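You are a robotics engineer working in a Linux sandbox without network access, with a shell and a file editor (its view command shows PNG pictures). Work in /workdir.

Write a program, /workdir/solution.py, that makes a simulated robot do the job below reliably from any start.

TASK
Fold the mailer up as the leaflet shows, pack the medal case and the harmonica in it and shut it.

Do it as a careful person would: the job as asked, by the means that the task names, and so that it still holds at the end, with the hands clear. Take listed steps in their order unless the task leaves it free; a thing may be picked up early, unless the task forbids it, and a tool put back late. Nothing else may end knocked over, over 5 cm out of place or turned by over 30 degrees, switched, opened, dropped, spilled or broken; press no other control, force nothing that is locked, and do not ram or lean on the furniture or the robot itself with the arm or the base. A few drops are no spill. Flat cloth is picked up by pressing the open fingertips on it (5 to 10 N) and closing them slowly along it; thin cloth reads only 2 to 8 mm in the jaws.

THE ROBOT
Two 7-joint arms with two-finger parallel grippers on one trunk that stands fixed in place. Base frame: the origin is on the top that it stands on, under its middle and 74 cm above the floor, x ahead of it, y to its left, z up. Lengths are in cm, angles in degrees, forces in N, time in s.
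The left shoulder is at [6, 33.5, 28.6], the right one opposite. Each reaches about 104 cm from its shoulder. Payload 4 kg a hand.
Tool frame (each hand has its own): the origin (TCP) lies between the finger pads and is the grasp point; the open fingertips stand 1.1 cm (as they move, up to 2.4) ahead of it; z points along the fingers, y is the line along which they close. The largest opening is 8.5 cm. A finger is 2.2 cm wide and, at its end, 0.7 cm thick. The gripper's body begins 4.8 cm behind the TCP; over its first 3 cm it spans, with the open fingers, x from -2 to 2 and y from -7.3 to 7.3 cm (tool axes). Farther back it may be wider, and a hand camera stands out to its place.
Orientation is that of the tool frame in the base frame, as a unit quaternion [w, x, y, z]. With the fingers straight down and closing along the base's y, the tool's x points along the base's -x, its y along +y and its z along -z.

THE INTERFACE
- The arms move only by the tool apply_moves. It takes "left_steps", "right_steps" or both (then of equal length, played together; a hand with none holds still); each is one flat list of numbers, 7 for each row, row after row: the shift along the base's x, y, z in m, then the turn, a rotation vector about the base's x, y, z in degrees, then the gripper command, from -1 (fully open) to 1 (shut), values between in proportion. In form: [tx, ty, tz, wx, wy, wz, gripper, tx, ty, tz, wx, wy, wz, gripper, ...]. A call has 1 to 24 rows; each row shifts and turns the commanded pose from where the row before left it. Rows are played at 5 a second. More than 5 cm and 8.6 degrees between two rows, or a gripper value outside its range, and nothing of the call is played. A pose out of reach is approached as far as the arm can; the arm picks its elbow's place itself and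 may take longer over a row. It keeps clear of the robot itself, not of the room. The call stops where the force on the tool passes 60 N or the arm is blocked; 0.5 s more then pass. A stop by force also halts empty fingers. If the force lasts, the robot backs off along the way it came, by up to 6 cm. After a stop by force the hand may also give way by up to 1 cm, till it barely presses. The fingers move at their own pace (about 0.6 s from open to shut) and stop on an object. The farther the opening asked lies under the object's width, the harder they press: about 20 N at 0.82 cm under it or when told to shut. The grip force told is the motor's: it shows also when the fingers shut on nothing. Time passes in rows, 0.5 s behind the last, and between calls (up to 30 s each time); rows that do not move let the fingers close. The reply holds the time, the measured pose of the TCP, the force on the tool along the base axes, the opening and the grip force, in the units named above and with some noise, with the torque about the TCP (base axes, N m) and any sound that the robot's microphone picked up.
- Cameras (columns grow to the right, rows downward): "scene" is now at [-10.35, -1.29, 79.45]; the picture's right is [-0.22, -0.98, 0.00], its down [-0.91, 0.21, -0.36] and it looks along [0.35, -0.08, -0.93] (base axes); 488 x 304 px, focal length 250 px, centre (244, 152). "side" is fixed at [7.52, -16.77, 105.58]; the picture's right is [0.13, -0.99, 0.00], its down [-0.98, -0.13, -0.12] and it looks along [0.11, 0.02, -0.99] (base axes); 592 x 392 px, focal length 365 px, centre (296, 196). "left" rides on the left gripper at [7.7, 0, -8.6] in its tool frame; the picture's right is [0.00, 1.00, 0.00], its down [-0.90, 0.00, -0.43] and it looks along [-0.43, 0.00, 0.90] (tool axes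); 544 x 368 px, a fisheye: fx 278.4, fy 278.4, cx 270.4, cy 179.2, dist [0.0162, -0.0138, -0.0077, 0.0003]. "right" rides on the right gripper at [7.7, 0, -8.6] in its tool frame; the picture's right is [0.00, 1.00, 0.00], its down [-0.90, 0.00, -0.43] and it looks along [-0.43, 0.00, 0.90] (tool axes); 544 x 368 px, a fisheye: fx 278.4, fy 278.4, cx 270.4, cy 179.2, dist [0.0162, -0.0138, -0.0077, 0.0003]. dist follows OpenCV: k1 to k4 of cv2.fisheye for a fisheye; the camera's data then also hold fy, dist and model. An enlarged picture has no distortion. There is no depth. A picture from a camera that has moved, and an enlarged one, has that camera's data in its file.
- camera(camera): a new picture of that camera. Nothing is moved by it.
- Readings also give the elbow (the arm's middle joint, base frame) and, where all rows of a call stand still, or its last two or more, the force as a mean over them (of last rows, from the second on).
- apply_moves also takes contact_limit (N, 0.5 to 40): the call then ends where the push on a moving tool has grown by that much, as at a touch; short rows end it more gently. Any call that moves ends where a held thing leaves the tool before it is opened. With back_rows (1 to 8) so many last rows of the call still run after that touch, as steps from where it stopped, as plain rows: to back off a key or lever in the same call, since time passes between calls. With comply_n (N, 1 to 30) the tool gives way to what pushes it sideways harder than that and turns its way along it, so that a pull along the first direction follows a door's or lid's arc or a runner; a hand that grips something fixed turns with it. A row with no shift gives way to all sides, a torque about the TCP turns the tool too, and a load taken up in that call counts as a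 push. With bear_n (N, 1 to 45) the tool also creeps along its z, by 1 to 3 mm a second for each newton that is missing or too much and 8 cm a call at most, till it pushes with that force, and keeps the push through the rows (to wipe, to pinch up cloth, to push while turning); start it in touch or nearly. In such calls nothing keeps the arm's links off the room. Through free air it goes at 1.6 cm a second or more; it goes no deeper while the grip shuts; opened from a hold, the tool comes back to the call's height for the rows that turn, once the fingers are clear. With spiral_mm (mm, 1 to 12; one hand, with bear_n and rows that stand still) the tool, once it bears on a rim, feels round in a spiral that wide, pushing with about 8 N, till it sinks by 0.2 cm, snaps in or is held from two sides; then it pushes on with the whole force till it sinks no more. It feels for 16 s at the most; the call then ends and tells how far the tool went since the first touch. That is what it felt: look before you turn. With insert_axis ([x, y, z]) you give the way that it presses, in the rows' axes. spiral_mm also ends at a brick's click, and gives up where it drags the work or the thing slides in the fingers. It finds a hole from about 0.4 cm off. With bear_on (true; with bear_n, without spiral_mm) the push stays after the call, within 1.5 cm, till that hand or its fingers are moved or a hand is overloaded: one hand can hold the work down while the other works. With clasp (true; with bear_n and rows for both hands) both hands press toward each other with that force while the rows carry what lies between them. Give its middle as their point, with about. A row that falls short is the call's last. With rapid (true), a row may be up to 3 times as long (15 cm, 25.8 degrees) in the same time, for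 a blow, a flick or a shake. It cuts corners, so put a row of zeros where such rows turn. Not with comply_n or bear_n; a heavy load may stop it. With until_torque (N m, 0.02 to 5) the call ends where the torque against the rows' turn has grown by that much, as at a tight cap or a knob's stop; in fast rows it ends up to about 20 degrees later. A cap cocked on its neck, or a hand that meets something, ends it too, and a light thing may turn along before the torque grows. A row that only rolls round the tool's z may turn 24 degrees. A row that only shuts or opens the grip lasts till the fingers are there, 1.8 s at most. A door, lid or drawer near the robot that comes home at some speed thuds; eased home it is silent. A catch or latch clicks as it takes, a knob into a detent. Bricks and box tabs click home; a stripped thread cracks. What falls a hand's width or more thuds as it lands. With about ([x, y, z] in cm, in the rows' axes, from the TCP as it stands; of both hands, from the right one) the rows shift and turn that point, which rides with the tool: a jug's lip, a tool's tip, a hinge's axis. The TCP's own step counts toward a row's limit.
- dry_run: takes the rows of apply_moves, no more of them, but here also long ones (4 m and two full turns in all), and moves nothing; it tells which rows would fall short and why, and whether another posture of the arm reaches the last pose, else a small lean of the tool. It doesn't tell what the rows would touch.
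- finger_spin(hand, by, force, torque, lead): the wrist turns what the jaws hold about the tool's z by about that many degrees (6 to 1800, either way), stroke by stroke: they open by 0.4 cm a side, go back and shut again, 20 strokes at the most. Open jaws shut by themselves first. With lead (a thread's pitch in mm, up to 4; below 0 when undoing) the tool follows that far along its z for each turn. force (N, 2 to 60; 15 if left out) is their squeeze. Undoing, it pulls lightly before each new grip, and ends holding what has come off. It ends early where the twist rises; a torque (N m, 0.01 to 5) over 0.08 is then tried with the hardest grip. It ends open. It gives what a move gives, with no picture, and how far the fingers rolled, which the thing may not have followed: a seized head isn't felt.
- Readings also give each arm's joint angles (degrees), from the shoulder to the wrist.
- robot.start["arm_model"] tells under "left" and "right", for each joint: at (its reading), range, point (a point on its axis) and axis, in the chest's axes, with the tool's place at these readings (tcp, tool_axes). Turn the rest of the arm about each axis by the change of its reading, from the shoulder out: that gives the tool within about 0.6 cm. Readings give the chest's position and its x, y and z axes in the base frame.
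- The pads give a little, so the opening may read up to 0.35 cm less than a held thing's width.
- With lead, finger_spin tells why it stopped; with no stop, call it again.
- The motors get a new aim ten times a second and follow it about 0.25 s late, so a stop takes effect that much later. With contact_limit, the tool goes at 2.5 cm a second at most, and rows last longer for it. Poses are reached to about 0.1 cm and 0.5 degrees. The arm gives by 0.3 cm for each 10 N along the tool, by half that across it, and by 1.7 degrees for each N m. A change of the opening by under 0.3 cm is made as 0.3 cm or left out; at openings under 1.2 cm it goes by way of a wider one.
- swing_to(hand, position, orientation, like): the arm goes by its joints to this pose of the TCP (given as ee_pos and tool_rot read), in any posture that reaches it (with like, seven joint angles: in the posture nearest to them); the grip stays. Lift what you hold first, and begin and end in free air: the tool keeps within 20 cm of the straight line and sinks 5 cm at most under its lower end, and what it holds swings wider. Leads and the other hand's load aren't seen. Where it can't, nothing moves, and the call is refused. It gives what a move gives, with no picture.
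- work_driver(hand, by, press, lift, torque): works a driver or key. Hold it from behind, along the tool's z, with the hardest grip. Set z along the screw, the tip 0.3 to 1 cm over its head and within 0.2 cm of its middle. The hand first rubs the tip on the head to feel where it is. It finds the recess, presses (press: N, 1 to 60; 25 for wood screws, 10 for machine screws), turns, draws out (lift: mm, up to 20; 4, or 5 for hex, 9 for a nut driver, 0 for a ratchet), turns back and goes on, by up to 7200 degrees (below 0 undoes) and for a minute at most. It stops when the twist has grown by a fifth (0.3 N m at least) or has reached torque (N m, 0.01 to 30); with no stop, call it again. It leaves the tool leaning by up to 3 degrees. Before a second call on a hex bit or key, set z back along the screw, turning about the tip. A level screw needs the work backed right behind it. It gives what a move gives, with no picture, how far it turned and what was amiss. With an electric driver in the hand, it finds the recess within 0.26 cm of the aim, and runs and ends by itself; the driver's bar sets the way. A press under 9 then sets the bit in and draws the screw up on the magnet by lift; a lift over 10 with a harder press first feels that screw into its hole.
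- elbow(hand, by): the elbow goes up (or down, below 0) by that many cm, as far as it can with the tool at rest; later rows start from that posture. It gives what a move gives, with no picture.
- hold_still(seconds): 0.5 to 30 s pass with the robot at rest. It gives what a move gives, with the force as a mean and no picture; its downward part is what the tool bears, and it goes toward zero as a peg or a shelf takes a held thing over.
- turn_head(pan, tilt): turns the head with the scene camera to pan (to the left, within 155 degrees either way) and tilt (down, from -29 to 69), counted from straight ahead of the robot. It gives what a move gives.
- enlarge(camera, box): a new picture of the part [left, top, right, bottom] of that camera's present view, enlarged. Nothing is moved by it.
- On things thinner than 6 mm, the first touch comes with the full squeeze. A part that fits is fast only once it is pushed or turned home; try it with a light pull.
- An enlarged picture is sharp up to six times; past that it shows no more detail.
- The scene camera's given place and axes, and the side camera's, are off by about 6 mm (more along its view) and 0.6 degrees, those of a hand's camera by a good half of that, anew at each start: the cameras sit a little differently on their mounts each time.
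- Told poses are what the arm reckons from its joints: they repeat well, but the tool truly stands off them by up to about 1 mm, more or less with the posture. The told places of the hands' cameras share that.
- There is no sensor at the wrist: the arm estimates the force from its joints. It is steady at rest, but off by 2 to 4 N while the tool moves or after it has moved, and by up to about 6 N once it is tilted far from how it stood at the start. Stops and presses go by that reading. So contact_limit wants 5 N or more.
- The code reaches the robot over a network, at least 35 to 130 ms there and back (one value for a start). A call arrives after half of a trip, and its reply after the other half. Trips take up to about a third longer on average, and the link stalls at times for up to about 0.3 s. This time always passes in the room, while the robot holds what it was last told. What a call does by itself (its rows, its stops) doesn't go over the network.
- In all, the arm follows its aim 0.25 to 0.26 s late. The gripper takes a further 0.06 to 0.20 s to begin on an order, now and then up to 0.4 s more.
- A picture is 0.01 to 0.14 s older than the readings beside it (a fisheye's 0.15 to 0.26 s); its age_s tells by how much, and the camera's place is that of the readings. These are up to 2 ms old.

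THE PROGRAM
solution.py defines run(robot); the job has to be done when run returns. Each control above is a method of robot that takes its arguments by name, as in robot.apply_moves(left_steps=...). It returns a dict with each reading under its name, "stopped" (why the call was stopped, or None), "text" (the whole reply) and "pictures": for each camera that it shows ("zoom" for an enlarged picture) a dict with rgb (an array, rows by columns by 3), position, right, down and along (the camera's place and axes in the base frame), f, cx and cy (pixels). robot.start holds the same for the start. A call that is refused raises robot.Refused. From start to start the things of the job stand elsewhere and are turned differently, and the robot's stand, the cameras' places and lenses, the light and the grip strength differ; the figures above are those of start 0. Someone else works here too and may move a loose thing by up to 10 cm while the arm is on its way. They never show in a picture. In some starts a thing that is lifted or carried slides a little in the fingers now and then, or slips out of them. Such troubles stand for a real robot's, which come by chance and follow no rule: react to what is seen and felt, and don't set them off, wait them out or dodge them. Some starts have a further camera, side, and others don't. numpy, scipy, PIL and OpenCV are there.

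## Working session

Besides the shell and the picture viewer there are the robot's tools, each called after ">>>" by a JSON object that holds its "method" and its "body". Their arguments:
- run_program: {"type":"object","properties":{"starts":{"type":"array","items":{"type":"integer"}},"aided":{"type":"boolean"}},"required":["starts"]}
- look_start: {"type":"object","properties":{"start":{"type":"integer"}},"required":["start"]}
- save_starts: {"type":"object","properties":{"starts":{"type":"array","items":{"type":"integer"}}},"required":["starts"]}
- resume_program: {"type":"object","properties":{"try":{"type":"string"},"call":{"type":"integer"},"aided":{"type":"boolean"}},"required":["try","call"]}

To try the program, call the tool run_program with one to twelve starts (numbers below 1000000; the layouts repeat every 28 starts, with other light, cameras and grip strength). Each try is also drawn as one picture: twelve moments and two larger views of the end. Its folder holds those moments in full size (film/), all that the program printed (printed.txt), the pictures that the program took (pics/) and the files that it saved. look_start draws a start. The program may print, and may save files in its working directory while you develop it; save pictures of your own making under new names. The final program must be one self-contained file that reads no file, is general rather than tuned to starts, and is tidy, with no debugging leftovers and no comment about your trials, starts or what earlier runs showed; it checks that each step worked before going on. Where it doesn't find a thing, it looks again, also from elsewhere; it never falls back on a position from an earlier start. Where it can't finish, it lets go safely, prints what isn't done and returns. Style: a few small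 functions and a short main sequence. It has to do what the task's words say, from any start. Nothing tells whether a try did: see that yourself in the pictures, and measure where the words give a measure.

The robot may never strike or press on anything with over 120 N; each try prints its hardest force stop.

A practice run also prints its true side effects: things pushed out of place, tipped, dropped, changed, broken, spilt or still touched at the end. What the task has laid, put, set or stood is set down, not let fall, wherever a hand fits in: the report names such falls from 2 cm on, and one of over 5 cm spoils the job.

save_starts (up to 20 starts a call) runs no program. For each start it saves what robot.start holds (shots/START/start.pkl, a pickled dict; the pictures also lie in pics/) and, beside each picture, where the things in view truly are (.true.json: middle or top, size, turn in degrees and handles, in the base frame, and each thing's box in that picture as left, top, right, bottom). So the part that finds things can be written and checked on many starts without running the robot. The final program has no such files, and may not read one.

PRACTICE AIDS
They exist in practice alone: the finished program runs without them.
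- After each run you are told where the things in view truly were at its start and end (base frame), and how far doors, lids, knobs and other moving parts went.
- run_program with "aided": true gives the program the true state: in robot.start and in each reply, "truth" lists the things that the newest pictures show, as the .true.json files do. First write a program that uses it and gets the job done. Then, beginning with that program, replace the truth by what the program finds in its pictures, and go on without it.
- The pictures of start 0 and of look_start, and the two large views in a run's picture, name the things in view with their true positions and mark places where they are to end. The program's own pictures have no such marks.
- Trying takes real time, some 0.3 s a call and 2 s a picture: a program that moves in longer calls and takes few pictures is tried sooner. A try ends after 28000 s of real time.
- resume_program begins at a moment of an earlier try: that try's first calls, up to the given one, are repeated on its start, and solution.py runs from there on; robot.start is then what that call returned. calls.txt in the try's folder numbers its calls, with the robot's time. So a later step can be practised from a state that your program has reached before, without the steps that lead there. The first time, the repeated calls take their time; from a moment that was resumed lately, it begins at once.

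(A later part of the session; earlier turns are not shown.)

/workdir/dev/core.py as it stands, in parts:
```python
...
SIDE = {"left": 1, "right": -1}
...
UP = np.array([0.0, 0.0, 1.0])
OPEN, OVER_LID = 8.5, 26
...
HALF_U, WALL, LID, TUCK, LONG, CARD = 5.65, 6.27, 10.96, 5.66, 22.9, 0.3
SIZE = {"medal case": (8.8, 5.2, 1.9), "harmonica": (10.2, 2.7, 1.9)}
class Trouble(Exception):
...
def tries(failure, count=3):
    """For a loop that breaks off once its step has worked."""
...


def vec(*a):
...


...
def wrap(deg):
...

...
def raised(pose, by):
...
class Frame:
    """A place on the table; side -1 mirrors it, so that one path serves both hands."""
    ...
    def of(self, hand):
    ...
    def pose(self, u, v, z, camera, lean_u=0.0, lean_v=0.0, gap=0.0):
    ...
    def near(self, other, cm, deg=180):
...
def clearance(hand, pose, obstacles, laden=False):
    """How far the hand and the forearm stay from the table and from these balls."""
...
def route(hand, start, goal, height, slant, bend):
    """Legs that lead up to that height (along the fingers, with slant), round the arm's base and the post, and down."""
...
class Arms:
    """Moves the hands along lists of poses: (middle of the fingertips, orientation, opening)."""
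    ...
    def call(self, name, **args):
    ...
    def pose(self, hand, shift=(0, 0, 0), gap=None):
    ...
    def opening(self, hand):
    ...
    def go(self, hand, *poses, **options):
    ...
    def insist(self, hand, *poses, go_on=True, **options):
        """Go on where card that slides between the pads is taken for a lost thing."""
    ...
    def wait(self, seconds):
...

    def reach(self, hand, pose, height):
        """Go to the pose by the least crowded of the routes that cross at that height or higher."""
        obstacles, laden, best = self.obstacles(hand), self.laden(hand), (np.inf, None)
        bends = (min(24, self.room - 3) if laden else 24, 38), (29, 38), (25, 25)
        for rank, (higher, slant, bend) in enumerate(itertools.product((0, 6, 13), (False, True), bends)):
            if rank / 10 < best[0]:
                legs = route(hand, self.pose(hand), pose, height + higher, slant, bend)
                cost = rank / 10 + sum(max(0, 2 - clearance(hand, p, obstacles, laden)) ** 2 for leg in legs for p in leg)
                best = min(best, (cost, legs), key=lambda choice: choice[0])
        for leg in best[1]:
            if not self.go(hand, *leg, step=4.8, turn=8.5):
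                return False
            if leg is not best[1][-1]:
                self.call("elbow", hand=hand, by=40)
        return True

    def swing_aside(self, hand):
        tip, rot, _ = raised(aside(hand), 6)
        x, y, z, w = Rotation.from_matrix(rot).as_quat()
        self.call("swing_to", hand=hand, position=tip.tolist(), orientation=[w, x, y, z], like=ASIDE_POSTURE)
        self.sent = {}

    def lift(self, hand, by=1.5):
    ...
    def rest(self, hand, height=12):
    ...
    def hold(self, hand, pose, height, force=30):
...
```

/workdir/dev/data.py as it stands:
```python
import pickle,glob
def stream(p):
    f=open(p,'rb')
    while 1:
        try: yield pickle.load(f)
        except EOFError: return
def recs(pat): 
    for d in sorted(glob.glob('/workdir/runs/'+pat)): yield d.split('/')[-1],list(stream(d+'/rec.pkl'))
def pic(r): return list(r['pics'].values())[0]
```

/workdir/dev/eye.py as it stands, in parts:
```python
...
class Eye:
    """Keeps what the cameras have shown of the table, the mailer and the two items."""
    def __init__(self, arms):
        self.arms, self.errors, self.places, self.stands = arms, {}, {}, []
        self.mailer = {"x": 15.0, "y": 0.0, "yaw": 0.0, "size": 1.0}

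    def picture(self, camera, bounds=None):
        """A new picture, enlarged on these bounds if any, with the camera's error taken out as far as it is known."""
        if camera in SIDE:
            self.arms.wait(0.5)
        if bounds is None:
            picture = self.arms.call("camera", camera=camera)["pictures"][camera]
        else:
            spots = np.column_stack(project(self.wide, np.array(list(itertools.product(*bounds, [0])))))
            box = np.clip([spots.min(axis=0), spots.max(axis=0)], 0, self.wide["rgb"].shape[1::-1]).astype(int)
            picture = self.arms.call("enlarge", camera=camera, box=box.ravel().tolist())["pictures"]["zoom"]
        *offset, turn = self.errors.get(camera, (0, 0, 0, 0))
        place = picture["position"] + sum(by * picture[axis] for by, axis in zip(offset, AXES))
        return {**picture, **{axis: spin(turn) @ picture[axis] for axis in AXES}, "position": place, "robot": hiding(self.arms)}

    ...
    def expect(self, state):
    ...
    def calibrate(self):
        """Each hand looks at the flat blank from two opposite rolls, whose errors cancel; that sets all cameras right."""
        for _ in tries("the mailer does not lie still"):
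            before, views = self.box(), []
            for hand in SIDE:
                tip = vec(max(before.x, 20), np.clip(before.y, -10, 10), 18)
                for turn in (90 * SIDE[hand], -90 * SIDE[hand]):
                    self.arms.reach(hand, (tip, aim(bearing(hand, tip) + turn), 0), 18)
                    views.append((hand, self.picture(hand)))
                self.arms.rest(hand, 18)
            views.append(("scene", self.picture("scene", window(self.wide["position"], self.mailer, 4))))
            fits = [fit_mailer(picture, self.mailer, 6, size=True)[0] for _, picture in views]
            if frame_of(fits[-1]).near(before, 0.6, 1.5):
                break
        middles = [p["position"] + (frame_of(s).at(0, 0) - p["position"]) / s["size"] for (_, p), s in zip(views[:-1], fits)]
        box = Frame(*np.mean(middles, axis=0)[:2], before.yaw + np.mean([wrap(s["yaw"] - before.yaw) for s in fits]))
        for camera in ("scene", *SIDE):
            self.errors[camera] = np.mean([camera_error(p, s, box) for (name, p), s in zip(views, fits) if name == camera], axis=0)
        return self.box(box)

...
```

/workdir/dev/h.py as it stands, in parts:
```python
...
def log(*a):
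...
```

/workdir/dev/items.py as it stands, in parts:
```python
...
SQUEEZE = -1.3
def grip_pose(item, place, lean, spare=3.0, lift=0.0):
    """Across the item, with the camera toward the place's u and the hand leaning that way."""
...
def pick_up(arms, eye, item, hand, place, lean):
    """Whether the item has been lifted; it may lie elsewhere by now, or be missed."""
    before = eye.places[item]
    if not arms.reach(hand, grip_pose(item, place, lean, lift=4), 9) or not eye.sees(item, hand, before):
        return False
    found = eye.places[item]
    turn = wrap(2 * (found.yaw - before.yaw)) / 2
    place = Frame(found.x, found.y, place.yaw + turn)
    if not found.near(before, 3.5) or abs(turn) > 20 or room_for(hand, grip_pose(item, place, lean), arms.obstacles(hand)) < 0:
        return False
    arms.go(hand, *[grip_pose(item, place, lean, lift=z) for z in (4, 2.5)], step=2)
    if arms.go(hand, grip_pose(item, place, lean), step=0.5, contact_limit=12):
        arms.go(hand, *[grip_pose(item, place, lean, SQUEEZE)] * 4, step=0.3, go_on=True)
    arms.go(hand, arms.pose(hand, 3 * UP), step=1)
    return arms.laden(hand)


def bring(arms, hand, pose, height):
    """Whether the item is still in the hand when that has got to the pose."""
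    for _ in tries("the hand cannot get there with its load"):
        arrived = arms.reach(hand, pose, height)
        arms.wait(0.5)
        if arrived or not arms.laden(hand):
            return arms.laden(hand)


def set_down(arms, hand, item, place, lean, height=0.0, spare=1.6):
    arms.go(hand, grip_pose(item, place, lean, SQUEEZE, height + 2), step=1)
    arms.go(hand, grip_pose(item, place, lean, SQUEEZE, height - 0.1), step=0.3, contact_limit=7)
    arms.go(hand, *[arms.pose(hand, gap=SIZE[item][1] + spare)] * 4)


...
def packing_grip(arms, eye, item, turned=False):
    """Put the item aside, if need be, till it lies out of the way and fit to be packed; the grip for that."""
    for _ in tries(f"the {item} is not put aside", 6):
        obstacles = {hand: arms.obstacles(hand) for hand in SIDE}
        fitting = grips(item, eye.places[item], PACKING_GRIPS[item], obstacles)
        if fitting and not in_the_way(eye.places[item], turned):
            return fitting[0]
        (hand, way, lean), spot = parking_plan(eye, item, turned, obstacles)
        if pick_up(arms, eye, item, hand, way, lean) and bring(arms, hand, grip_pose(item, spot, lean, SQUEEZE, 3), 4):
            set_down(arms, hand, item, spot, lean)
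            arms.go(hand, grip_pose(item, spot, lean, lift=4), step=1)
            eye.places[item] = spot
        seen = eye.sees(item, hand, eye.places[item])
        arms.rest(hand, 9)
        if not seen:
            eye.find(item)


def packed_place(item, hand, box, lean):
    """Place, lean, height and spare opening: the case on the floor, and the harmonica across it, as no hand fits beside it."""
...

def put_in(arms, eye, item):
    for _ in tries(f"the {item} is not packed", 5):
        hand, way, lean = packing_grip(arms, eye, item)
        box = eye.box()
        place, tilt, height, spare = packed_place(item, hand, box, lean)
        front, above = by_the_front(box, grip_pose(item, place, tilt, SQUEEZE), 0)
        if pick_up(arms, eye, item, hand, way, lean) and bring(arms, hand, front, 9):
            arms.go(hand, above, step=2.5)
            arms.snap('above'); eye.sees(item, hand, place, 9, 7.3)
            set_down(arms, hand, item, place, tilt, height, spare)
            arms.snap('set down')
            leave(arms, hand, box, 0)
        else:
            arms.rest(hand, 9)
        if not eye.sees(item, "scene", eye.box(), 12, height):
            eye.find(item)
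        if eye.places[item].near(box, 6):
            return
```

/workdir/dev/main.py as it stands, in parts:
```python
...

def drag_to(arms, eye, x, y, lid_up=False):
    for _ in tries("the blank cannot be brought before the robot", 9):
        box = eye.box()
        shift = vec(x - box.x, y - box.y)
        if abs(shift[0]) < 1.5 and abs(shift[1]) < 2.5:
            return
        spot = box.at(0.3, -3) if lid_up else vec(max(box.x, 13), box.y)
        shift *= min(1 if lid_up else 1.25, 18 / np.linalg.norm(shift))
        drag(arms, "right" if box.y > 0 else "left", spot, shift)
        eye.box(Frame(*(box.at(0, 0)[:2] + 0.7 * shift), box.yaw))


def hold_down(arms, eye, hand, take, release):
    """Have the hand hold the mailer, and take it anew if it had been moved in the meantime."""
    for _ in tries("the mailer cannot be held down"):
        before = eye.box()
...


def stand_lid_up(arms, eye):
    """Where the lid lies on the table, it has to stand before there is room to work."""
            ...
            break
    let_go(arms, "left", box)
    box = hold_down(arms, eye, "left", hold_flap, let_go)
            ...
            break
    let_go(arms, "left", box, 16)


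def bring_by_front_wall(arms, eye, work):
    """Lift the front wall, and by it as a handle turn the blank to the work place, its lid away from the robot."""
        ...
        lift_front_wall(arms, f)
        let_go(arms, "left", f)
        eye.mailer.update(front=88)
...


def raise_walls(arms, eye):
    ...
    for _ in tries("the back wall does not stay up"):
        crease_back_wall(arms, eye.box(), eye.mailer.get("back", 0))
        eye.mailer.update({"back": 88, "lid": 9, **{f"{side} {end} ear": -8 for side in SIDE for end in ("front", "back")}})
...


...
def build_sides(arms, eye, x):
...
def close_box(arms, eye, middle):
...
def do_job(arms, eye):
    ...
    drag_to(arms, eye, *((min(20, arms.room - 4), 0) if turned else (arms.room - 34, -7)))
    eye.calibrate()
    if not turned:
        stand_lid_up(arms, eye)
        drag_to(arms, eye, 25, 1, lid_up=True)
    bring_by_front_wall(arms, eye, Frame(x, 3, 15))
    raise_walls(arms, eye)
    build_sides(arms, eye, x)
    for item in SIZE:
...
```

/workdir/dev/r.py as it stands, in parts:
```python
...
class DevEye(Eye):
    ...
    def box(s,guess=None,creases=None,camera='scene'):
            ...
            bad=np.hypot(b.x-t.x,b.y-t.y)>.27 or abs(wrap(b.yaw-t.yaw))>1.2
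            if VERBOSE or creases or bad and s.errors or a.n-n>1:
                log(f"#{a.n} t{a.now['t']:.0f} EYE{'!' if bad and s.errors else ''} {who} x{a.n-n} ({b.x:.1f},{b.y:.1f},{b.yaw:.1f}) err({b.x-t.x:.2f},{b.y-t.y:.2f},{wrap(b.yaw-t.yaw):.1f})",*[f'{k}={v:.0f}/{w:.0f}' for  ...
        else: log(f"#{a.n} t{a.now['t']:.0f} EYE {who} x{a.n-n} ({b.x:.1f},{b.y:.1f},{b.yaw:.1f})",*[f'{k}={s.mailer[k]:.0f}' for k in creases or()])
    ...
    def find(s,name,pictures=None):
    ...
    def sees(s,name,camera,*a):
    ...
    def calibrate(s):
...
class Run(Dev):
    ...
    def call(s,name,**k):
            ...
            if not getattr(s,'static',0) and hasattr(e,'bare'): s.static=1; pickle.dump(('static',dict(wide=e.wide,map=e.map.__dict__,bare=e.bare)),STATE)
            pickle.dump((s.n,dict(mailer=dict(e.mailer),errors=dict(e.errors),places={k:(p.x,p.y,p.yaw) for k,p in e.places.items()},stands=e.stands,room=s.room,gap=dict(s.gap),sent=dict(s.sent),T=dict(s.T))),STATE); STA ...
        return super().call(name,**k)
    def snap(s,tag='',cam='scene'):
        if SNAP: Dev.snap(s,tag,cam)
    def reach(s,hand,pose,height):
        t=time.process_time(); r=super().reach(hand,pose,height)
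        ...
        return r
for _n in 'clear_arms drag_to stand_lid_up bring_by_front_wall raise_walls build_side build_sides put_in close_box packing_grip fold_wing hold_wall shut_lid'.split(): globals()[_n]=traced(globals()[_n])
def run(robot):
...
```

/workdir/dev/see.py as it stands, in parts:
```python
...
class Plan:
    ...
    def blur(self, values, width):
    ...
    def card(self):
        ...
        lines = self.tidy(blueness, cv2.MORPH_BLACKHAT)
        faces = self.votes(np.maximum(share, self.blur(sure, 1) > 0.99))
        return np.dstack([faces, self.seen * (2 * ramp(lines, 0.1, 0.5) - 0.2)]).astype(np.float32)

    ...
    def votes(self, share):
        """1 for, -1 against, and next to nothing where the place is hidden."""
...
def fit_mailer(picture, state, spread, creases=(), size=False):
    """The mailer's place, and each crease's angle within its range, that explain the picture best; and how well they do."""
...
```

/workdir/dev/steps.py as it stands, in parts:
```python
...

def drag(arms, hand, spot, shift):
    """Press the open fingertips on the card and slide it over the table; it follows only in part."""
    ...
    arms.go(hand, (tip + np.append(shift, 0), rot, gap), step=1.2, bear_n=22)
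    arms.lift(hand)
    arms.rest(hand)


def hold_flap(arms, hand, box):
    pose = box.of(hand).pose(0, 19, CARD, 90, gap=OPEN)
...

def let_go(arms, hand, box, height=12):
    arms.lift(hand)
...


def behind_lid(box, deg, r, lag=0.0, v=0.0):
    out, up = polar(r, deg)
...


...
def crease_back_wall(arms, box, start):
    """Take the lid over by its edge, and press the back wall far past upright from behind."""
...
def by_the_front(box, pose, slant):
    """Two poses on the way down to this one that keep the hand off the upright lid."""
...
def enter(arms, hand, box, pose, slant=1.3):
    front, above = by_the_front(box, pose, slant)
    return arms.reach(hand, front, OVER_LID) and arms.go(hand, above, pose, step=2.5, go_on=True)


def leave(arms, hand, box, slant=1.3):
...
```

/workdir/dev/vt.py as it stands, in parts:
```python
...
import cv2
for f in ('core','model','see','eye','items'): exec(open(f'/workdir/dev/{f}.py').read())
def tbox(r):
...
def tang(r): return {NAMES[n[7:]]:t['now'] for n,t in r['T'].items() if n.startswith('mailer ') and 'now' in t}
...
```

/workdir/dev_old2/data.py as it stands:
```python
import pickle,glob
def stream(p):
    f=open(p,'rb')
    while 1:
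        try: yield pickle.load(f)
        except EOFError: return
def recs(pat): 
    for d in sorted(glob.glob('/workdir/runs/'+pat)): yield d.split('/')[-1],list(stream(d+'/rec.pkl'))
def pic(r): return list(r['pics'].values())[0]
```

View /workdir/v/a.png

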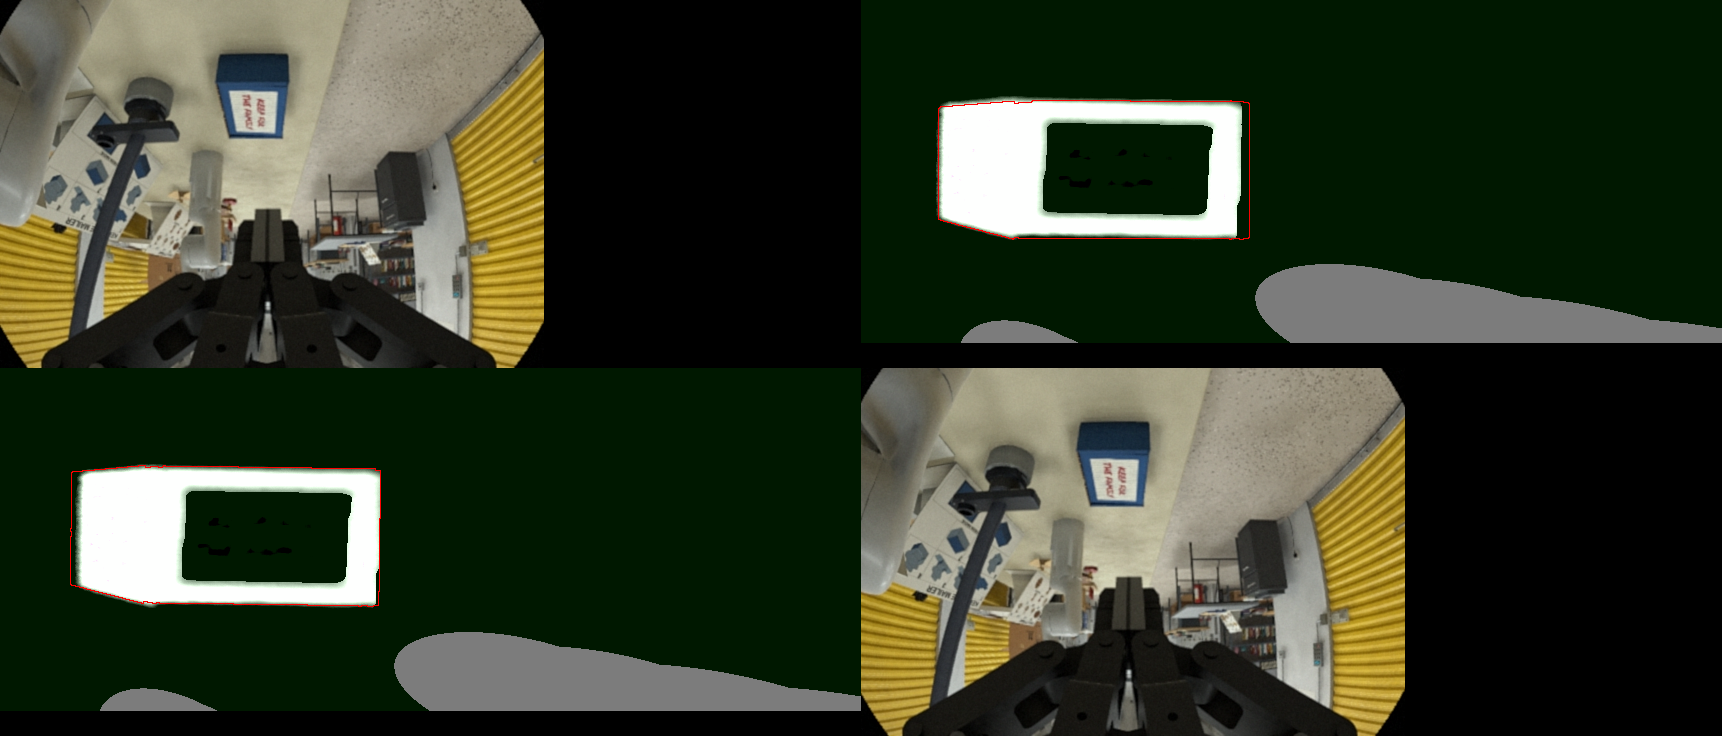

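```bash
cd /workdir && cat dev/ip.py && python - <<'EOF'
s=open('dev/see.py').read()
s=s.replace("faces = self.votes(np.maximum(share, self.blur(sure, 1) > 0.99))","faces = self.votes(np.maximum(share, self.blur(ndimage.binary_fill_holes(sure), 1) > 0.99))")
open('dev/see.py','w').write(s)
EOF
cat > /tmp/a.py <<'EOF'
exec(open('/workdir/dev/vt.py').read())
R=list(stream('/workdir/runs/099_start19/rec.pkl'))
for r in R:
    if r['tag'][-1]!='box' or r['n']<95: continue
    cam,p=list(r['pics'].items())[0]; s=r['mailer']; t=tbox(r); A=tang(r)
    cre={k:s[k]+vec(-9,10) for k in('front','back') if s.get(k,0)>25}
    if cam=='left': cre['lid']=(0,96)
    for k in A:
        if 'ear' in k and A[k]>60 and s.get(k,0)<30: cre[k]=(-15,120)
    s2,m=fit_mailer(p,s,30,cre)
    print(r['n'],r['tag'][0],f"{m:.2f} err({s2['x']-t.x:.2f},{s2['y']-t.y:.2f},{wrap(s2['yaw']-t.yaw):.1f})",*[f'{k}={s2[k]:.0f}/{A[k]:.0f}' for k in cre])
    if cam=='left': break
EOF
python /tmp/a.py
```

```text
exec(open('/workdir/dev/vt.py').read())
ims=[]
for pat in ('081*','086_start0'):
  for name,R in recs(pat):
    Z=[r for r in R if pic(r)['f']>300 and pic(r).get('model') is None]
    cal=None
    for i,r in enumerate(Z):
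        b=tbox(r); A=tang(r); t0=time.time()
        if max(map(abs,A.values()))<3:
            cal=fit_mailer(rp(r),st(b),9,size=True)[0],b; continue
        p=corrected(rp(r),*cal)
        nom={k:(0 if abs(v)<15 else 90 if v>70 else 25 if 'inner' in k else 45) for k,v in A.items()}
        loose=[k for k in('front','back') if abs(A[k])>3]; nom['lid']=9*(A['back']>40)
        doubt=[k for k in A if 'ear' in k and A['back']>40 and A[k.split()[0]+' outer']<30 and k.startswith('right' if b.yaw>0 else 'left')]+[k for k in A if 'inner' in k and 10<A[k]<40]
        for k in doubt: nom[k]=45
        s,q=fit_mailer(p,st(Frame(b.x+2,b.y-3,b.yaw+7),**nom),12,{**{k:(20,120) for k in loose},**{k:(-15,120) for k in doubt}})
        e=spin(-b.yaw)@(frame_of(s).at(0,0)-b.at(0,0))
        print(name[:3],i,f"{r['tag']:10} du{e[0]:5.2f} dv{e[1]:5.2f} dy{wrap(s['yaw']-b.yaw):5.1f} q{q:.2f}",*[f"{k.replace('right ','R').replace('left ','L')}={s[k]:.0f}/{A[k]:.0f}" for k in loose+doubt],round(time.time()-t0,1))
        if name[:3]=='081' and i in(7,10,11,13,17,20): ims.append(label(overlay(Plan(p,(b.x-12,b.x+22),(b.y-26,b.y+26),.1),s),f"{i} {r['tag']}"))
show(ims[:9],3)
98 g 0.98 err(-0.04,-0.02,-0.1) front=48/47
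100 raise_walls 0.98 err(-0.04,-0.02,-0.1) front=48/47
105 raise_walls 0.98 err(-0.01,0.01,-0.1) front=47/47
115 raise_walls 0.98 err(0.02,-0.07,0.4) front=86/87
116 g 0.98 err(-0.02,0.00,0.3) front=86/87
128 raise_walls 0.97 err(0.14,0.07,0.8) front=84/86 back=91/88
134 build_sides 0.98 err(0.14,0.04,0.8) front=84/86 back=91/88
140 build_sides 0.93 err(0.06,0.00,0.8) front=85/86 back=89/87
141 g 0.93 err(0.06,0.00,0.8) front=85/86 back=89/87
153 build_side 0.93 err(0.09,0.03,0.8) front=84/86 back=88/88 right back ear=97/94
154 g 0.93 err(0.06,0.06,0.6) front=85/86 back=88/88
166 build_side 0.93 err(0.06,0.03,0.6) front=86/87 back=87/87 right front ear=96/92
167 g 0.93 err(0.06,0.06,0.6) front=86/87 back=87/87
179 build_side 0.92 err(0.16,0.04,1.1) front=86/87 back=87/87
180 g 0.93 err(0.13,0.04,0.9) front=86/87 back=87/87
216 g 0.92 err(0.01,0.04,0.7) front=89/88 back=88/88
222 hold_wall 0.93 err(0.01,0.04,0.8) front=88/88 back=88/88
228 hold_wall 0.93 err(0.01,0.11,-0.5) front=88/88 back=88/88
231 g 0.93 err(0.07,0.09,0.5) front=88/88 back=88/88
234 g 0.94 err(0.20,0.13,1.0) front=87/88 back=88/88
246 build_side 0.93 err(0.20,0.06,1.0) front=86/88 back=88/90 left back ear=95/91
247 g 0.93 err(0.20,0.10,1.0) front=87/88 back=87/90
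259 build_side 0.93 err(0.10,0.11,0.7) front=90/91 back=87/89 left front ear=97/94
260 g 0.93 err(0.10,0.15,0.7) front=89/91 back=87/89
272 build_side 0.93 err(0.16,0.21,0.2) front=89/91 back=87/89
273 g 0.93 err(0.16,0.08,0.6) front=90/91 back=87/89
310 g 0.94 err(0.16,0.14,0.6) front=89/91 back=88/89
318 g 0.93 err(0.04,0.06,0.7) front=91/91 back=89/89
320 g 0.93 err(0.07,0.03,0.7) front=90/91 back=89/89
345 g 0.75 err(0.07,0.03,1.0) front=90/91 back=89/89
348 g 0.76 err(0.14,0.03,0.7) front=90/91 back=89/89
373 g 0.72 err(0.29,0.06,0.5) front=89/91 back=89/89
376 hold_wall 0.72 err(0.29,0.06,0.5) front=89/91 back=89/89
382 hold_wall 0.69 err(0.29,0.18,-0.0) front=89/91 back=89/89
385 g 0.67 err(0.21,0.15,0.0) front=89/91 back=89/89
387 close_box 0.68 err(0.29,0.15,-0.0) front=89/91 back=89/89
437 g 0.92 err(0.09,1.04,0.1) front=91/89 back=91/91 lid=94/92
```

```bash
cd /workdir && python - <<'EOF'
def sub(f,a,b,n=1):
    s=open(f'dev/{f}.py').read(); assert a in s,(f,a); open(f'dev/{f}.py','w').write(s.replace(a,b) if n==0 else s.replace(a,b,n))
def cut(f,a,b,new):
    s=open(f'dev/{f}.py').read(); i=s.index(a); j=s.index(b,i) if b else len(s); open(f'dev/{f}.py','w').write(s[:i]+new+s[j:])
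open('dev/ed.py','w').write('''def sub(f,a,b,n=1):
    s=open(f'/workdir/dev/{f}.py').read(); assert a in s,(f,a); open(f'/workdir/dev/{f}.py','w').write(s.replace(a,b) if n==0 else s.replace(a,b,n))
def cut(f,a,b,new):
    s=open(f'/workdir/dev/{f}.py').read(); i=s.index(a); j=s.index(b,i) if b else len(s); open(f'/workdir/dev/{f}.py','w').write(s[:i]+new+s[j:])
''')
cut('core','    def reach(self','    def swing_aside','''    def best_route(self, hand, pose, height):
        """The least crowded of the routes that cross at that height or higher."""
        obstacles, laden, best = self.obstacles(hand), self.laden(hand), (np.inf, None)
        bends = (min(24, self.room - 3) if laden else 24, 38), (29, 38), (25, 25)
        for rank, (higher, slant, bend) in enumerate(itertools.product((0, 6, 13), (False, True), bends)):
            if rank / 10 < best[0]:
                legs = route(hand, self.pose(hand), pose, height + higher, slant, bend)
                cost = rank / 10 + sum(max(0, 2 - clearance(hand, p, obstacles, laden)) ** 2 for leg in legs for p in leg)
                best = min(best, (cost, legs), key=lambda choice: choice[0])
        return best[1]

    def reach(self, hand, pose, height):
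        """Go to the pose through free air, higher up if that fails; False if the hand has lost its load."""
        laden = self.laden(hand)
        for attempt in tries(f"the way of the {hand} hand is blocked"):
            legs = self.best_route(hand, pose, height + 7 * attempt)
            for leg in legs:
                if not self.go(hand, *leg, step=4.8, turn=8.5) or leg is legs[-1]:
                    break
                self.call("elbow", hand=hand, by=40)
            if laden:
                self.wait(0.5)
            if laden > self.laden(hand) or np.linalg.norm(self.pose(hand)[0] - pose[0]) < 1.2:
                return laden <= self.laden(hand)

''')
cut('steps','def let_go(arms','def behind_lid','''def let_go(arms, hand, box):
    arms.insist(hand, arms.pose(hand, 1.5 * UP), arms.pose(hand, (0, 5 * SIDE[hand], 3)), go_on=False)
    arms.rest(hand)


''')
sub('main','let_go(arms, "left", box, 16)','let_go(arms, "left", box)')
sub('steps','''    arms.lift(hand)
    arms.rest(hand)


def hold_flap''','''    arms.lift(hand)


def hold_flap''')
cut('main','def drag_to','def hold_down','''def drag_to(arms, eye, x, y):
    for _ in tries("the blank cannot be brought before the robot", 9):
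        box = eye.box()
        shift, hand = vec(x - box.x, y - box.y), "right" if box.y > 0 else "left"
        if abs(shift[0]) < 1.5 and abs(shift[1]) < 2.5:
            return
        spot, stroke = ((max(box.x - 3, 7), box.y - 3), 11) if "back" in eye.mailer else ((max(box.x, 13), box.y), 18)
        shift *= min(1.25, stroke / np.linalg.norm(shift))
        drag(arms, hand, spot, shift)
        eye.expect({"x": box.x + 0.7 * shift[0], "y": box.y + 0.7 * shift[1]})
        arms.rest(hand)


''')
cut('main','    eye.calibrate()\n    if not turned','    bring_by_front_wall(arms, eye, Frame','''    if not turned:
        eye.calibrate()
        stand_lid_up(arms, eye)
        drag_to(arms, eye, 25, 1)
    eye.calibrate()
''')
sub('main','''        crease_back_wall(arms, eye.box(), eye.mailer.get("back", 0))''','''        if 0 < eye.mailer.get("back", 0) < 40:
            raise Trouble("the lid has sunk back too far to be taken again")
        crease_back_wall(arms, eye.box(), eye.mailer.get("back", 0))''')
sub('eye','''self.errors[camera] = np.mean([camera_error''','''self.errors[camera] += np.mean([camera_error''')
sub('eye','''self.arms, self.errors, self.places, self.stands = arms, {}, {}, []''','''self.arms, self.places, self.stands = arms, {}, []
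        self.errors = {camera: np.zeros(4) for camera in ("scene", *SIDE)}''')
sub('eye','''self.errors.get(camera, (0, 0, 0, 0))''','''self.errors[camera]''')
sub('eye','''for camera in ("scene", *SIDE):
            self.errors[camera] +=''','''for camera in self.errors:
            self.errors[camera] +=''')
sub('r','''bad and s.errors or''','''bad and s.errors['scene'].any() or''')
sub('r','''if bad and s.errors else''','''if bad and s.errors['scene'].any() else''')
sub('r','errors=dict(e.errors)','errors={k:v.copy() for k,v in e.errors.items()}')
cut('r','    def reach(s,hand','for _n in','''    def best_route(s,hand,pose,height):
        key=(hand,*pose[0])
        if getattr(s,'key',0)==key and np.linalg.norm(s.pose(hand)[0]-pose[0])>1.2 and s.n-s.keyn<7 and s.now['stopped']: log('  ! reach again',hand,[f.name for f in traceback.extract_stack()[-5:-2]])
        s.key,s.keyn=key,s.n
        return super().best_route(hand,pose,height)
''')
cut('items','def bring(arms','def set_down','')
sub('items','and bring(arms, hand, grip_pose(item, spot, lean, SQUEEZE, 3), 4)','and arms.reach(hand, grip_pose(item, spot, lean, SQUEEZE, 3), 4)')
sub('items','''    if not arms.reach(hand, grip_pose(item, place, lean, lift=4), 9) or not eye.sees(item, hand, before):''','''    arms.reach(hand, grip_pose(item, place, lean, lift=4), 9)
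    if not eye.sees(item, hand, before):''')
cut('items','def put_in',None,'''def lower_into(arms, eye, item, hand, lean):
    """Carry the item over the box and see how it sits in the fingers; set it down, unless it is lost on the way."""
    box = eye.box()
    place, lean, height, spare = packed_place(item, hand, box, lean)
    front, above = by_the_front(box, grip_pose(item, place, lean, SQUEEZE), 0)
    if arms.reach(hand, front, 4) and arms.go(hand, above, step=2.5):
        if eye.sees(item, hand, place, 9, 7.3) and (seen := eye.places[item]).near(place, 3):
            place = Frame(2 * place.x - seen.x, 2 * place.y - seen.y, place.yaw)
        set_down(arms, hand, item, place, lean, height, spare)
        arms.snap('set down')
    leave(arms, hand, box, 0)
    return height


def put_in(arms, eye, item):
    for _ in tries(f"the {item} is not packed", 5):
        hand, way, lean = packing_grip(arms, eye, item)
        height = 0
        if pick_up(arms, eye, item, hand, way, lean):
            height = lower_into(arms, eye, item, hand, lean)
        else:
            arms.rest(hand, 9)
        if not eye.sees(item, "scene", eye.box(), 12, height):
            eye.find(item)
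        if eye.places[item].near(eye.box(), 6):
            return
''')
sub('steps','''    return arms.reach(hand, front, OVER_LID) and arms.go(hand, above, pose, step=2.5, go_on=True)''','''    arms.reach(hand, front, OVER_LID)
    arms.go(hand, above, pose, step=2.5, go_on=True)''')
open('dev/fin.py','w').write('''

def let_go_safely(arms):
    for hand in SIDE:
        if arms.laden(hand):
            arms.go(hand, raised(arms.pose(hand), -arms.pose(hand)[0][2]), step=0.5, contact_limit=8)
        tip, rot, gap = arms.pose(hand, gap=min(arms.opening(hand) + 2, OPEN))
        arms.insist(hand, *[(tip, rot, gap)] * 3, go_on=False)
        arms.go(hand, (tip - 12 * rot[:, 2], rot, gap), step=0.5, contact_limit=15)


def run(robot):
    arms = Arms(robot)
    try:
        do_job(arms, Eye(arms))
    except (Trouble, robot.Refused) as trouble:
        print(f"The mailer is not packed and shut: {trouble}.")
        let_go_safely(arms)
''')
EOF
cat > dev/x.py <<'EOF'

SNAP=True
EOF
dev/mk model see eye items steps lid main r x
```

```text
(no output)
```

>>> {"method": "run_program", "body": {"starts": [2], "aided": true}}

```text
start 2: the program ran to its end; ended at 573 s after 245 calls; force stops 0; side effects: kb box right inner is still touched; picture: runs/106_start2/film.png
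truly, at the start (base frame, cm): mailer middle [10.0, -15.2, 0.2], turned -81.0 degrees; medal case middle [23.0, 13.0, 1.0], turned 61.0 degrees; mailer inside top [10.4, -15.1, 0.3], turned -81.0 degrees; harmonica middle [20.6, -46.7, 1.0], turned -51.0 degrees; dock leaflet middle [51.9, -35.0, 13.3], turned 90.0 degrees; mailer tuck flap middle [35.4, -11.2, 0.2], turned to -0.0 degrees (shut 90.0, open 0.0); mailer leaflet middle [47.4, 19.2, 13.3], turned -94.0 degrees; mailer lid middle [27.2, -12.5, 0.2], turned to -0.0 degrees (shut 90.0, open 0.0); desktop drive middle [74.0, -46.0, 8.4], turned 180.0 degrees; mailer left lid wing middle [25.6, -2.1, 0.2], turned to 0.0 degrees (shut 90.0, open 0.0); desktop drive middle [74.0, -39.0, 8.4], turned 0.0 degrees; mailer right lid wing middle [28.9, -22.9, 0.2], turned to 0.0 degrees (shut 90.0, open 0.0); wiping dock middle [71.0, -13.0, 3.1], turned 90.0 degrees; laptop drive middle [71.0, 11.0, 6.0], turned 0.0 degrees; mailer right back ear middle [20.3, -25.2, 0.2], turned to 0.0 degrees (shut 90.0, open 0.0); mailer back wall middle [18.7, -13.8, 0.2], turned to -0.0 degrees (shut 90.0, open 0.0)
truly, at the end (base frame, cm): mailer middle [22.8, 3.6, 0.2], turned -76.0 degrees; medal case middle [18.3, 57.8, 1.0], turned 0.0 degrees; mailer inside top [23.1, 3.7, 0.3], turned -76.0 degrees; harmonica middle [20.6, -46.7, 1.0], turned -51.0 degrees; mailer right inner wall middle [27.5, -15.2, 0.1], turned to 1.0 degrees (shut 90.0, open 0.0); mailer right wall top middle [26.6, -11.9, 0.1], turned to -0.9 degrees (shut 90.0, open 0.0); mailer right outer wall middle [25.8, -8.5, 0.2], turned to -0.0 degrees (shut 90.0, open 0.0); mailer right front ear middle [19.6, -9.0, 3.1], turned to -7.6 degrees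 (shut 90.0, open 0.0); mailer right back ear middle [33.4, -5.6, 1.9], turned to 0.5 degrees (shut 90.0, open 0.0); mailer right lid wing middle [40.2, -2.9, 6.9], turned to 0.5 degrees (shut 90.0, open 0.0); mailer front wall middle [17.1, 2.2, 3.3], turned to 86.2 degrees (shut 90.0, open 0.0); mailer back wall middle [30.8, 5.6, 1.9], turned to 34.1 degrees (shut 90.0, open 0.0); mailer lid middle [37.6, 7.3, 6.9], turned to 1.3 degrees (shut 90.0, open 0.0); fan vane middle [31.5, 68.7, 3.0], turned 90.0 degrees; fan vane middle [31.5, 56.3, 3.0], turned -90.0 degrees; mailer tuck flap middle [43.6, 8.8, 12.3], turned to 18.7 degrees (shut 90.0, open 0.0)
truly, parts that move: mailer tuck flap turns from 90 (shut) to 0 (open) degrees: -0 at the start, -0 to 42.8 on the way, 18.7 at the end; mailer lid turns from 90 (shut) to 0 (open) degrees: -0 at the start, -0 to 14 on the way, 1.3 at the end; mailer left lid wing turns from 90 (shut) to 0 (open) degrees: 0 at the start, -5.6 to 0.6 on the way, -1 at the end; mailer right lid wing turns from 90 (shut) to 0 (open) degrees: 0 at the start, 0 to 0.6 on the way, 0.5 at the end; mailer right back ear turns from 90 (shut) to 0 (open) degrees: 0 at the start, 0 to 0.6 on the way, 0.5 at the end; mailer back wall turns from 90 (shut) to 0 (open) degrees: -0 at the start, -0.1 to 103.1 on the way, 34.1 at the end; mailer right inner wall turns from 90 (shut) to 0 (open) degrees: 0 at the start, 0 to 1 on the way, 1 at the end; mailer right wall top turns from 90 (shut) to 0 (open) degrees: 0 at the start, -0.9 to 0 on the way, -0.9 at the end
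```

```bash
cd /workdir && dev/lg | tail -n +12 | cut -c1-260
```

```text
#101 t228 t48 LDW=1 TF=43 rF[14,-2,6]g0.0
#103 t230 EYE stand_lid_up x1 (5.9,-8.8,8.9) err(0.07,-0.09,-0.1) tuck=11/17
#119 t269 lid41 BW=24 LIW=1 LWT=-1 D=14 TF=29 box=(5.7,-8.6,9.0,0)
#121 t273 lid113 BW=103 LDW=-6 D=10 TF=25
#124 t286 lid BW=55 LDW=-1 D=1 TF=19
#128 t294 EYE stand_lid_up x1 (5.8,-8.7,8.8) err(0.10,-0.13,-0.2) back=52/55
  ! stretch left 22.3
#129 t=297 l[2.9, 12.4, 1.3] F[0, -3, 0] g8.5 j80,33,-20,145,48,12,115 sw13 e10,10,64 left hand OOR: row 2 (row 2: joint 4 at its end (1 is at the shoulder); short by 0.4 cm and 0.0 degrees)
#133 t308 stand_lid_up 
#170 t390 drag_to BW=38 LIW=0 LWT=0 RBE=1 RFE=1 box=(24.4,0.9,12.0,0)
CAL err(-0.01,-0.06,-0.4) {'scene': [-0.07, -0.21, 0.98, 0.33], 'left': [-0.07, -0.49, -0.16, -0.05], 'right': [-0.19, -0.08, 0.12, -0.11]}
#210 t483 fw39 BW=39 FW=30 D=2 box=(24.9,0.9,13.0,0) rF[-13,-6,2]g4.2
#212 t485 fw17 FW=9
#214 t496 pinched FW=87 box=(24.7,0.8,13.0,0) rF[2,1,-1]g0.5
#219 t504 EYE bring_by_front_wall x1 (24.5,0.6,11.5) err(-0.03,0.02,0.5) back=37/38 front=90/89
#226 t520 EYE bring_by_front_wall x1 (22.5,3.4,14.8) err(0.01,-0.07,-0.2) back=34/34 front=47/46
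#227 t520 bring_by_front_wall BW=34 FW=46 D=1 box=(22.5,3.5,15.0,0)
#239 t562 fw over FW=145 LFE=-20 RFE=-20 RIW=1 RDW=1 RWT=-1 box=(22.8,3.6,14.0,0) lF[-5,1,9]g4.1
#241 t566 fw FW=86 LFE=-8 RBE=0 RFE=-8 RDW=0
#245 t573 EYE raise_walls x1 (22.8,3.5,14.1) err(-0.03,-0.09,0.1) back=35/34 front=85/86
Trouble: the lid has sunk back too far to be taken again ['run', 'do_job', 'g', 'raise_walls']
```

```bash
cd /workdir && cat > /tmp/a.py <<'EOF'
exec(open('/workdir/dev/vt.py').read())
for r in stream('/workdir/runs/106_start2/rec.pkl'):
    if 120<r['n']<175 and 'mailer' in r['T']:
        A=tang(r); b=tbox(r); print(r['n'],r['tag'][-4:] if not isinstance(r['tag'],str) else r['tag'],r['now']['t'],b.x,b.y,b.yaw,A['back'],A['lid'])
for n,paths,now,stt,k,stack in stream('/workdir/runs/106_start2/paths.pkl'):
    if 127<=n<=170:
        for h,ps in paths.items():
            print(n+1,h,stack[-4:-1],[np.round(p[0]).astype(int).tolist() for p in ps[::max(1,len(ps)//5)]+ps[-1:]])
EOF
python /tmp/a.py | cut -c1-200
```

```text
121 snap lid113 273.1 5.7 -8.6 9.0 102.9 10.3
124 snap lid 285.8 5.7 -8.6 9.0 54.7 1.0
128 ['stand_lid_up', 'angle', 'box', 'box'] 293.6 5.7 -8.6 9.0 54.7 1.0
133 snap stand_lid_up 307.7 5.7 -8.6 9.0 54.6 1.0
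134 ['g', 'drag_to', 'box', 'box'] 307.7 5.7 -8.6 9.0 54.6 1.0
147 ['g', 'drag_to', 'box', 'box'] 338.7 13.1 -4.8 11.0 13.3 0.2
158 ['g', 'drag_to', 'box', 'box'] 365.4 20.4 -1.2 12.0 28.4 0.1
169 ['g', 'drag_to', 'box', 'box'] 389.6 24.4 0.9 12.0 37.7 1.4
170 snap drag_to 389.6 24.4 0.9 12.0 37.7 1.4
171 ['calibrate', 'calibrate', 'box', 'box'] 389.6 24.4 0.9 12.0 37.7 1.4
129 left ['stand_lid_up', 'let_go', 'insist'] [[3, 10, 2], [3, 15, 3], [3, 15, 3]]
130 left ['let_go', 'rest', 'reach'] [[3, 12, 5], [3, 12, 12], [9, 16, 12], [16, 20, 12], [22, 23, 12], [25, 25, 12]]
132 left ['let_go', 'rest', 'reach'] [[24, 29, 13], [22, 36, 15], [20, 43, 16], [19, 50, 18], [17, 57, 20], [15, 64, 21], [14, 68, 22], [14, 68, 22]]
135 left ['drag', 'hold', 'reach'] [[14, 68, 25], [15, 64, 25], [16, 61, 25], [18, 57, 25], [19, 53, 25], [20, 49, 25], [21, 46, 25], [23, 42, 25], [24, 38, 25], [24, 38, 25]]
137 left ['drag', 'hold', 'reach'] [[24, 34, 25], [24, 27, 25], [24, 19, 25], [23, 11, 25], [23, 4, 25], [23, 0, 25]]
139 left ['drag', 'hold', 'reach'] [[20, -2, 25], [13, -7, 25], [7, -12, 25], [7, -12, 18], [7, -12, 11], [7, -12, 4], [7, -12, 1]]
140 left ['drag', 'hold', 'press'] [[7, -12, 1], [7, -12, 1], [7, -12, 1], [7, -12, 1], [7, -12, 1], [7, -12, 1], [7, -12, 1]]
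141 left ['g', 'drag_to', 'drag'] [[17, -7, 0], [17, -7, 0]]
142 left ['drag', 'lift', 'insist'] [[16, -8, 2], [16, -8, 2]]
143 left ['drag', 'lift', 'insist'] [[16, -8, 2], [16, -8, 2]]
144 left ['drag_to', 'rest', 'reach'] [[16, -8, 6], [16, -8, 17], [17, -4, 25], [19, 8, 25], [21, 19, 25], [23, 30, 25], [24, 38, 25]]
146 left ['drag_to', 'rest', 'reach'] [[23, 42, 25], [22, 46, 25], [20, 49, 25], [19, 53, 25], [18, 57, 25], [16, 60, 25], [15, 64, 25], [14, 68, 25], [14, 68, 22], [14, 68, 22]]
148 left ['drag', 'hold', 'reach'] [[14, 68, 22], [16, 61, 20], [18, 55, 18], [21, 48, 15], [23, 41, 13], [24, 38, 12]]
150 left ['drag', 'hold', 'reach'] [[23, 34, 12], [19, 23, 12], [16, 11, 12], [12, 0, 12], [10, -8, 8], [10, -8, 1]]
151 left ['drag', 'hold', 'press'] [[10, -8, 1], [10, -8, 1], [10, -8, 1], [10, -8, 1], [10, -8, 1], [10, -8, 1], [10, -8, 1]]
152 left ['g', 'drag_to', 'drag'] [[20, -3, 0], [20, -3, 0]]
153 left ['drag', 'lift', 'insist'] [[20, -4, 2], [20, -4, 2]]
154 left ['drag', 'lift', 'insist'] [[20, -4, 2], [20, -4, 2]]
155 left ['drag_to', 'rest', 'reach'] [[20, -4, 5], [20, -4, 12], [20, 4, 12], [21, 11, 12], [22, 19, 12], [23, 27, 12], [24, 34, 12], [24, 38, 12]]
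157 left ['drag_to', 'rest', 'reach'] [[23, 41, 13], [21, 48, 15], [18, 55, 18], [16, 61, 20], [14, 68, 22], [14, 68, 22]]
159 left ['drag', 'hold', 'reach'] [[14, 68, 22], [16, 61, 20], [18, 55, 18], [21, 48, 15], [23, 41, 13], [24, 38, 12]]
161 left ['drag', 'hold', 'reach'] [[23, 34, 12], [22, 26, 12], [21, 19, 12], [20, 11, 12], [19, 3, 12], [17, -4, 12], [17, -4, 5], [17, -4, 1]]
162 left ['drag', 'hold', 'press'] [[17, -5, 1], [17, -5, 1], [17, -5, 1], [17, -5, 1], [17, -5, 1], [17, -5, 1], [17, -5, 1]]
163 left ['g', 'drag_to', 'drag'] [[23, -1, 0], [23, -1, 0]]
164 left ['drag', 'lift', 'insist'] [[23, -2, 2], [23, -2, 2]]
165 left ['drag', 'lift', 'insist'] [[23, -2, 2], [23, -2, 2]]
166 left ['drag_to', 'rest', 'reach'] [[23, -2, 5], [23, -2, 12], [23, 5, 12], [23, 12, 12], [23, 20, 12], [24, 27, 12], [24, 34, 12], [24, 38, 12]]
168 left ['drag_to', 'rest', 'reach'] [[23, 41, 13], [21, 48, 15], [18, 55, 18], [16, 61, 20], [14, 68, 22], [14, 68, 22]]
```

```bash
cd /workdir && python - <<'EOF'
exec(open('dev/ed.py').read())
cut('steps','def let_go(arms','def behind_lid','''def let_go(arms, hand, box, outward=0):
    arms.insist(hand, arms.pose(hand, 1.5 * UP), arms.pose(hand, (0, outward * SIDE[hand], 2)), go_on=False)
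    arms.rest(hand)


''')
sub('main','let_go(arms, "left", f)','let_go(arms, "left", f, 5)')
cut('steps','def drag(arms','def hold_flap','''def drag(arms, hand, pose, shift):
    """Press the open fingertips on the card and slide it over the table; it follows only in part."""
    arms.hold(hand, pose, 12, 22)
    arms.go(hand, arms.pose(hand, np.append(shift, 0)), step=1.2, bear_n=22)
    arms.lift(hand)


''')
cut('main','        spot, stroke =','        eye.expect({"x"','''        x0, y0, camera, stroke = (max(box.x - 3, 7), box.y - 4.5, -160, 10) if "back" in eye.mailer else (max(box.x, 13), box.y, -90, 18)
        shift *= min(1.25, stroke / np.linalg.norm(shift))
        drag(arms, hand, Frame(x0, y0, 0).of(hand).pose(0, 0, CARD, camera, gap=OPEN), shift)
''')
sub('main','''shift, hand = vec(x - box.x, y - box.y), "right" if box.y > 0 else "left"''','''shift, hand = vec(x - box.x, y - box.y), "right" if box.y > 0 and "back" not in eye.mailer else "left"''')
EOF
cat > dev/x.py <<'EOF'

SNAP=True; RESUME=('106_start2',133)
def do_job(arms,eye):
    x = min(21.5, arms.room - 3)
    drag_to(arms, eye, 25, 1)
    eye.calibrate()
    bring_by_front_wall(arms, eye, Frame(x, 3, 15))
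    raise_walls(arms, eye)
    build_sides(arms, eye, x)
    for item in SIZE:
        put_in(arms, eye, item)
    close_box(arms, eye, Frame(x, 0, 0))
EOF
dev/mk model see eye items steps lid main r x
```

```text
(no output)
```

>>> {"method": "resume_program", "body": {"try": "106_start2", "call": 133, "aided": true}}

```text
start 2: the program ran to its end; ended at 1399 s after 491 calls; force stops 0; side effects: kb box is still touched; kb box right side is still touched; kb box right inner is still touched; picture: runs/107_start2/film.png
truly, at the start (base frame, cm): mailer middle [10.0, -15.2, 0.2], turned -81.0 degrees; medal case middle [23.0, 13.0, 1.0], turned 61.0 degrees; mailer inside top [10.4, -15.1, 0.3], turned -81.0 degrees; harmonica middle [20.6, -46.7, 1.0], turned -51.0 degrees; dock leaflet middle [51.9, -35.0, 13.3], turned 90.0 degrees; mailer tuck flap middle [35.4, -11.2, 0.2], turned to -0.0 degrees (shut 90.0, open 0.0); mailer leaflet middle [47.4, 19.2, 13.3], turned -94.0 degrees; mailer lid middle [27.2, -12.5, 0.2], turned to -0.0 degrees (shut 90.0, open 0.0); desktop drive middle [74.0, -46.0, 8.4], turned 180.0 degrees; mailer left lid wing middle [25.6, -2.1, 0.2], turned to 0.0 degrees (shut 90.0, open 0.0); desktop drive middle [74.0, -39.0, 8.4], turned 0.0 degrees; mailer right lid wing middle [28.9, -22.9, 0.2], turned to 0.0 degrees (shut 90.0, open 0.0); wiping dock middle [71.0, -13.0, 3.1], turned 90.0 degrees; laptop drive middle [71.0, 11.0, 6.0], turned 0.0 degrees; mailer right back ear middle [20.3, -25.2, 0.2], turned to 0.0 degrees (shut 90.0, open 0.0); mailer back wall middle [18.7, -13.8, 0.2], turned to -0.0 degrees (shut 90.0, open 0.0)
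truly, at the end (base frame, cm): mailer middle [21.7, 0.2, 0.2], turned -90.0 degrees; medal case middle [22.2, 0.1, 1.3], turned 180.0 degrees; mailer inside top [22.1, 0.2, 0.3], turned -90.0 degrees; harmonica middle [19.7, 0.0, 3.2], turned 89.0 degrees; mailer right front ear middle [18.6, -8.8, 3.2], turned to 89.5 degrees (shut 90.0, open 0.0); mailer right outer wall middle [21.7, -9.1, 3.3], turned to 89.6 degrees (shut 90.0, open 0.0); mailer right wall top middle [21.7, -8.8, 6.5], turned to 90.2 degrees (shut 90.0, open 0.0); mailer right back ear middle [24.9, -8.8, 3.2], turned to 89.5 degrees (shut 90.0, open 0.0); mailer front wall middle [16.1, 0.2, 3.3], turned to 90.2 degrees (shut 90.0, open 0.0); mailer back wall middle [27.4, 0.2, 3.3], turned to 88.9 degrees (shut 90.0, open 0.0); mailer right lid wing middle [28.4, -10.3, 11.9], turned to 0.2 degrees (shut 90.0, open 0.0); mailer lid middle [28.4, 0.2, 11.9], turned to -8.7 degrees (shut 90.0, open 0.0); mailer left inner wall middle [21.7, 8.9, 3.4], turned to 96.3 degrees (shut 90.0, open 0.0); mailer left front ear middle [18.6, 9.2, 3.2], turned to 89.7 degrees (shut 90.0, open 0.0); mailer left outer wall middle [21.7, 9.6, 3.3], turned to 89.6 degrees (shut 90.0, open 0.0); mailer left wall top middle [21.7, 9.2, 6.5], turned to 83.0 degrees (shut 90.0, open 0.0)
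truly, parts that move: mailer tuck flap turns from 90 (shut) to 0 (open) degrees: -0 at the start, -0 to 42.8 on the way, 17.9 at the end; mailer lid turns from 90 (shut) to 0 (open) degrees: -0 at the start, -16.7 to 14 on the way, -8.7 at the end; mailer left lid wing turns from 90 (shut) to 0 (open) degrees: 0 at the start, -5.6 to 129.6 on the way, 72.4 at the end; mailer right lid wing turns from 90 (shut) to 0 (open) degrees: 0 at the start, 0 to 0.3 on the way, 0.2 at the end; mailer right back ear turns from 90 (shut) to 0 (open) degrees: 0 at the start, -25.9 to 156.4 on the way, 89.5 at the end; mailer back wall turns from 90 (shut) to 0 (open) degrees: -0 at the start, -0.1 to 147 on the way, 88.9 at the end; mailer right inner wall turns from 90 (shut) to 0 (open) degrees: 0 at the start, 0 to 109.9 on the way, 90.2 at the end; mailer right wall top turns from 90 (shut) to 0 (open) degrees: 0 at the start, -2.5 to 97.6 on the way, 90.2 at the end
```

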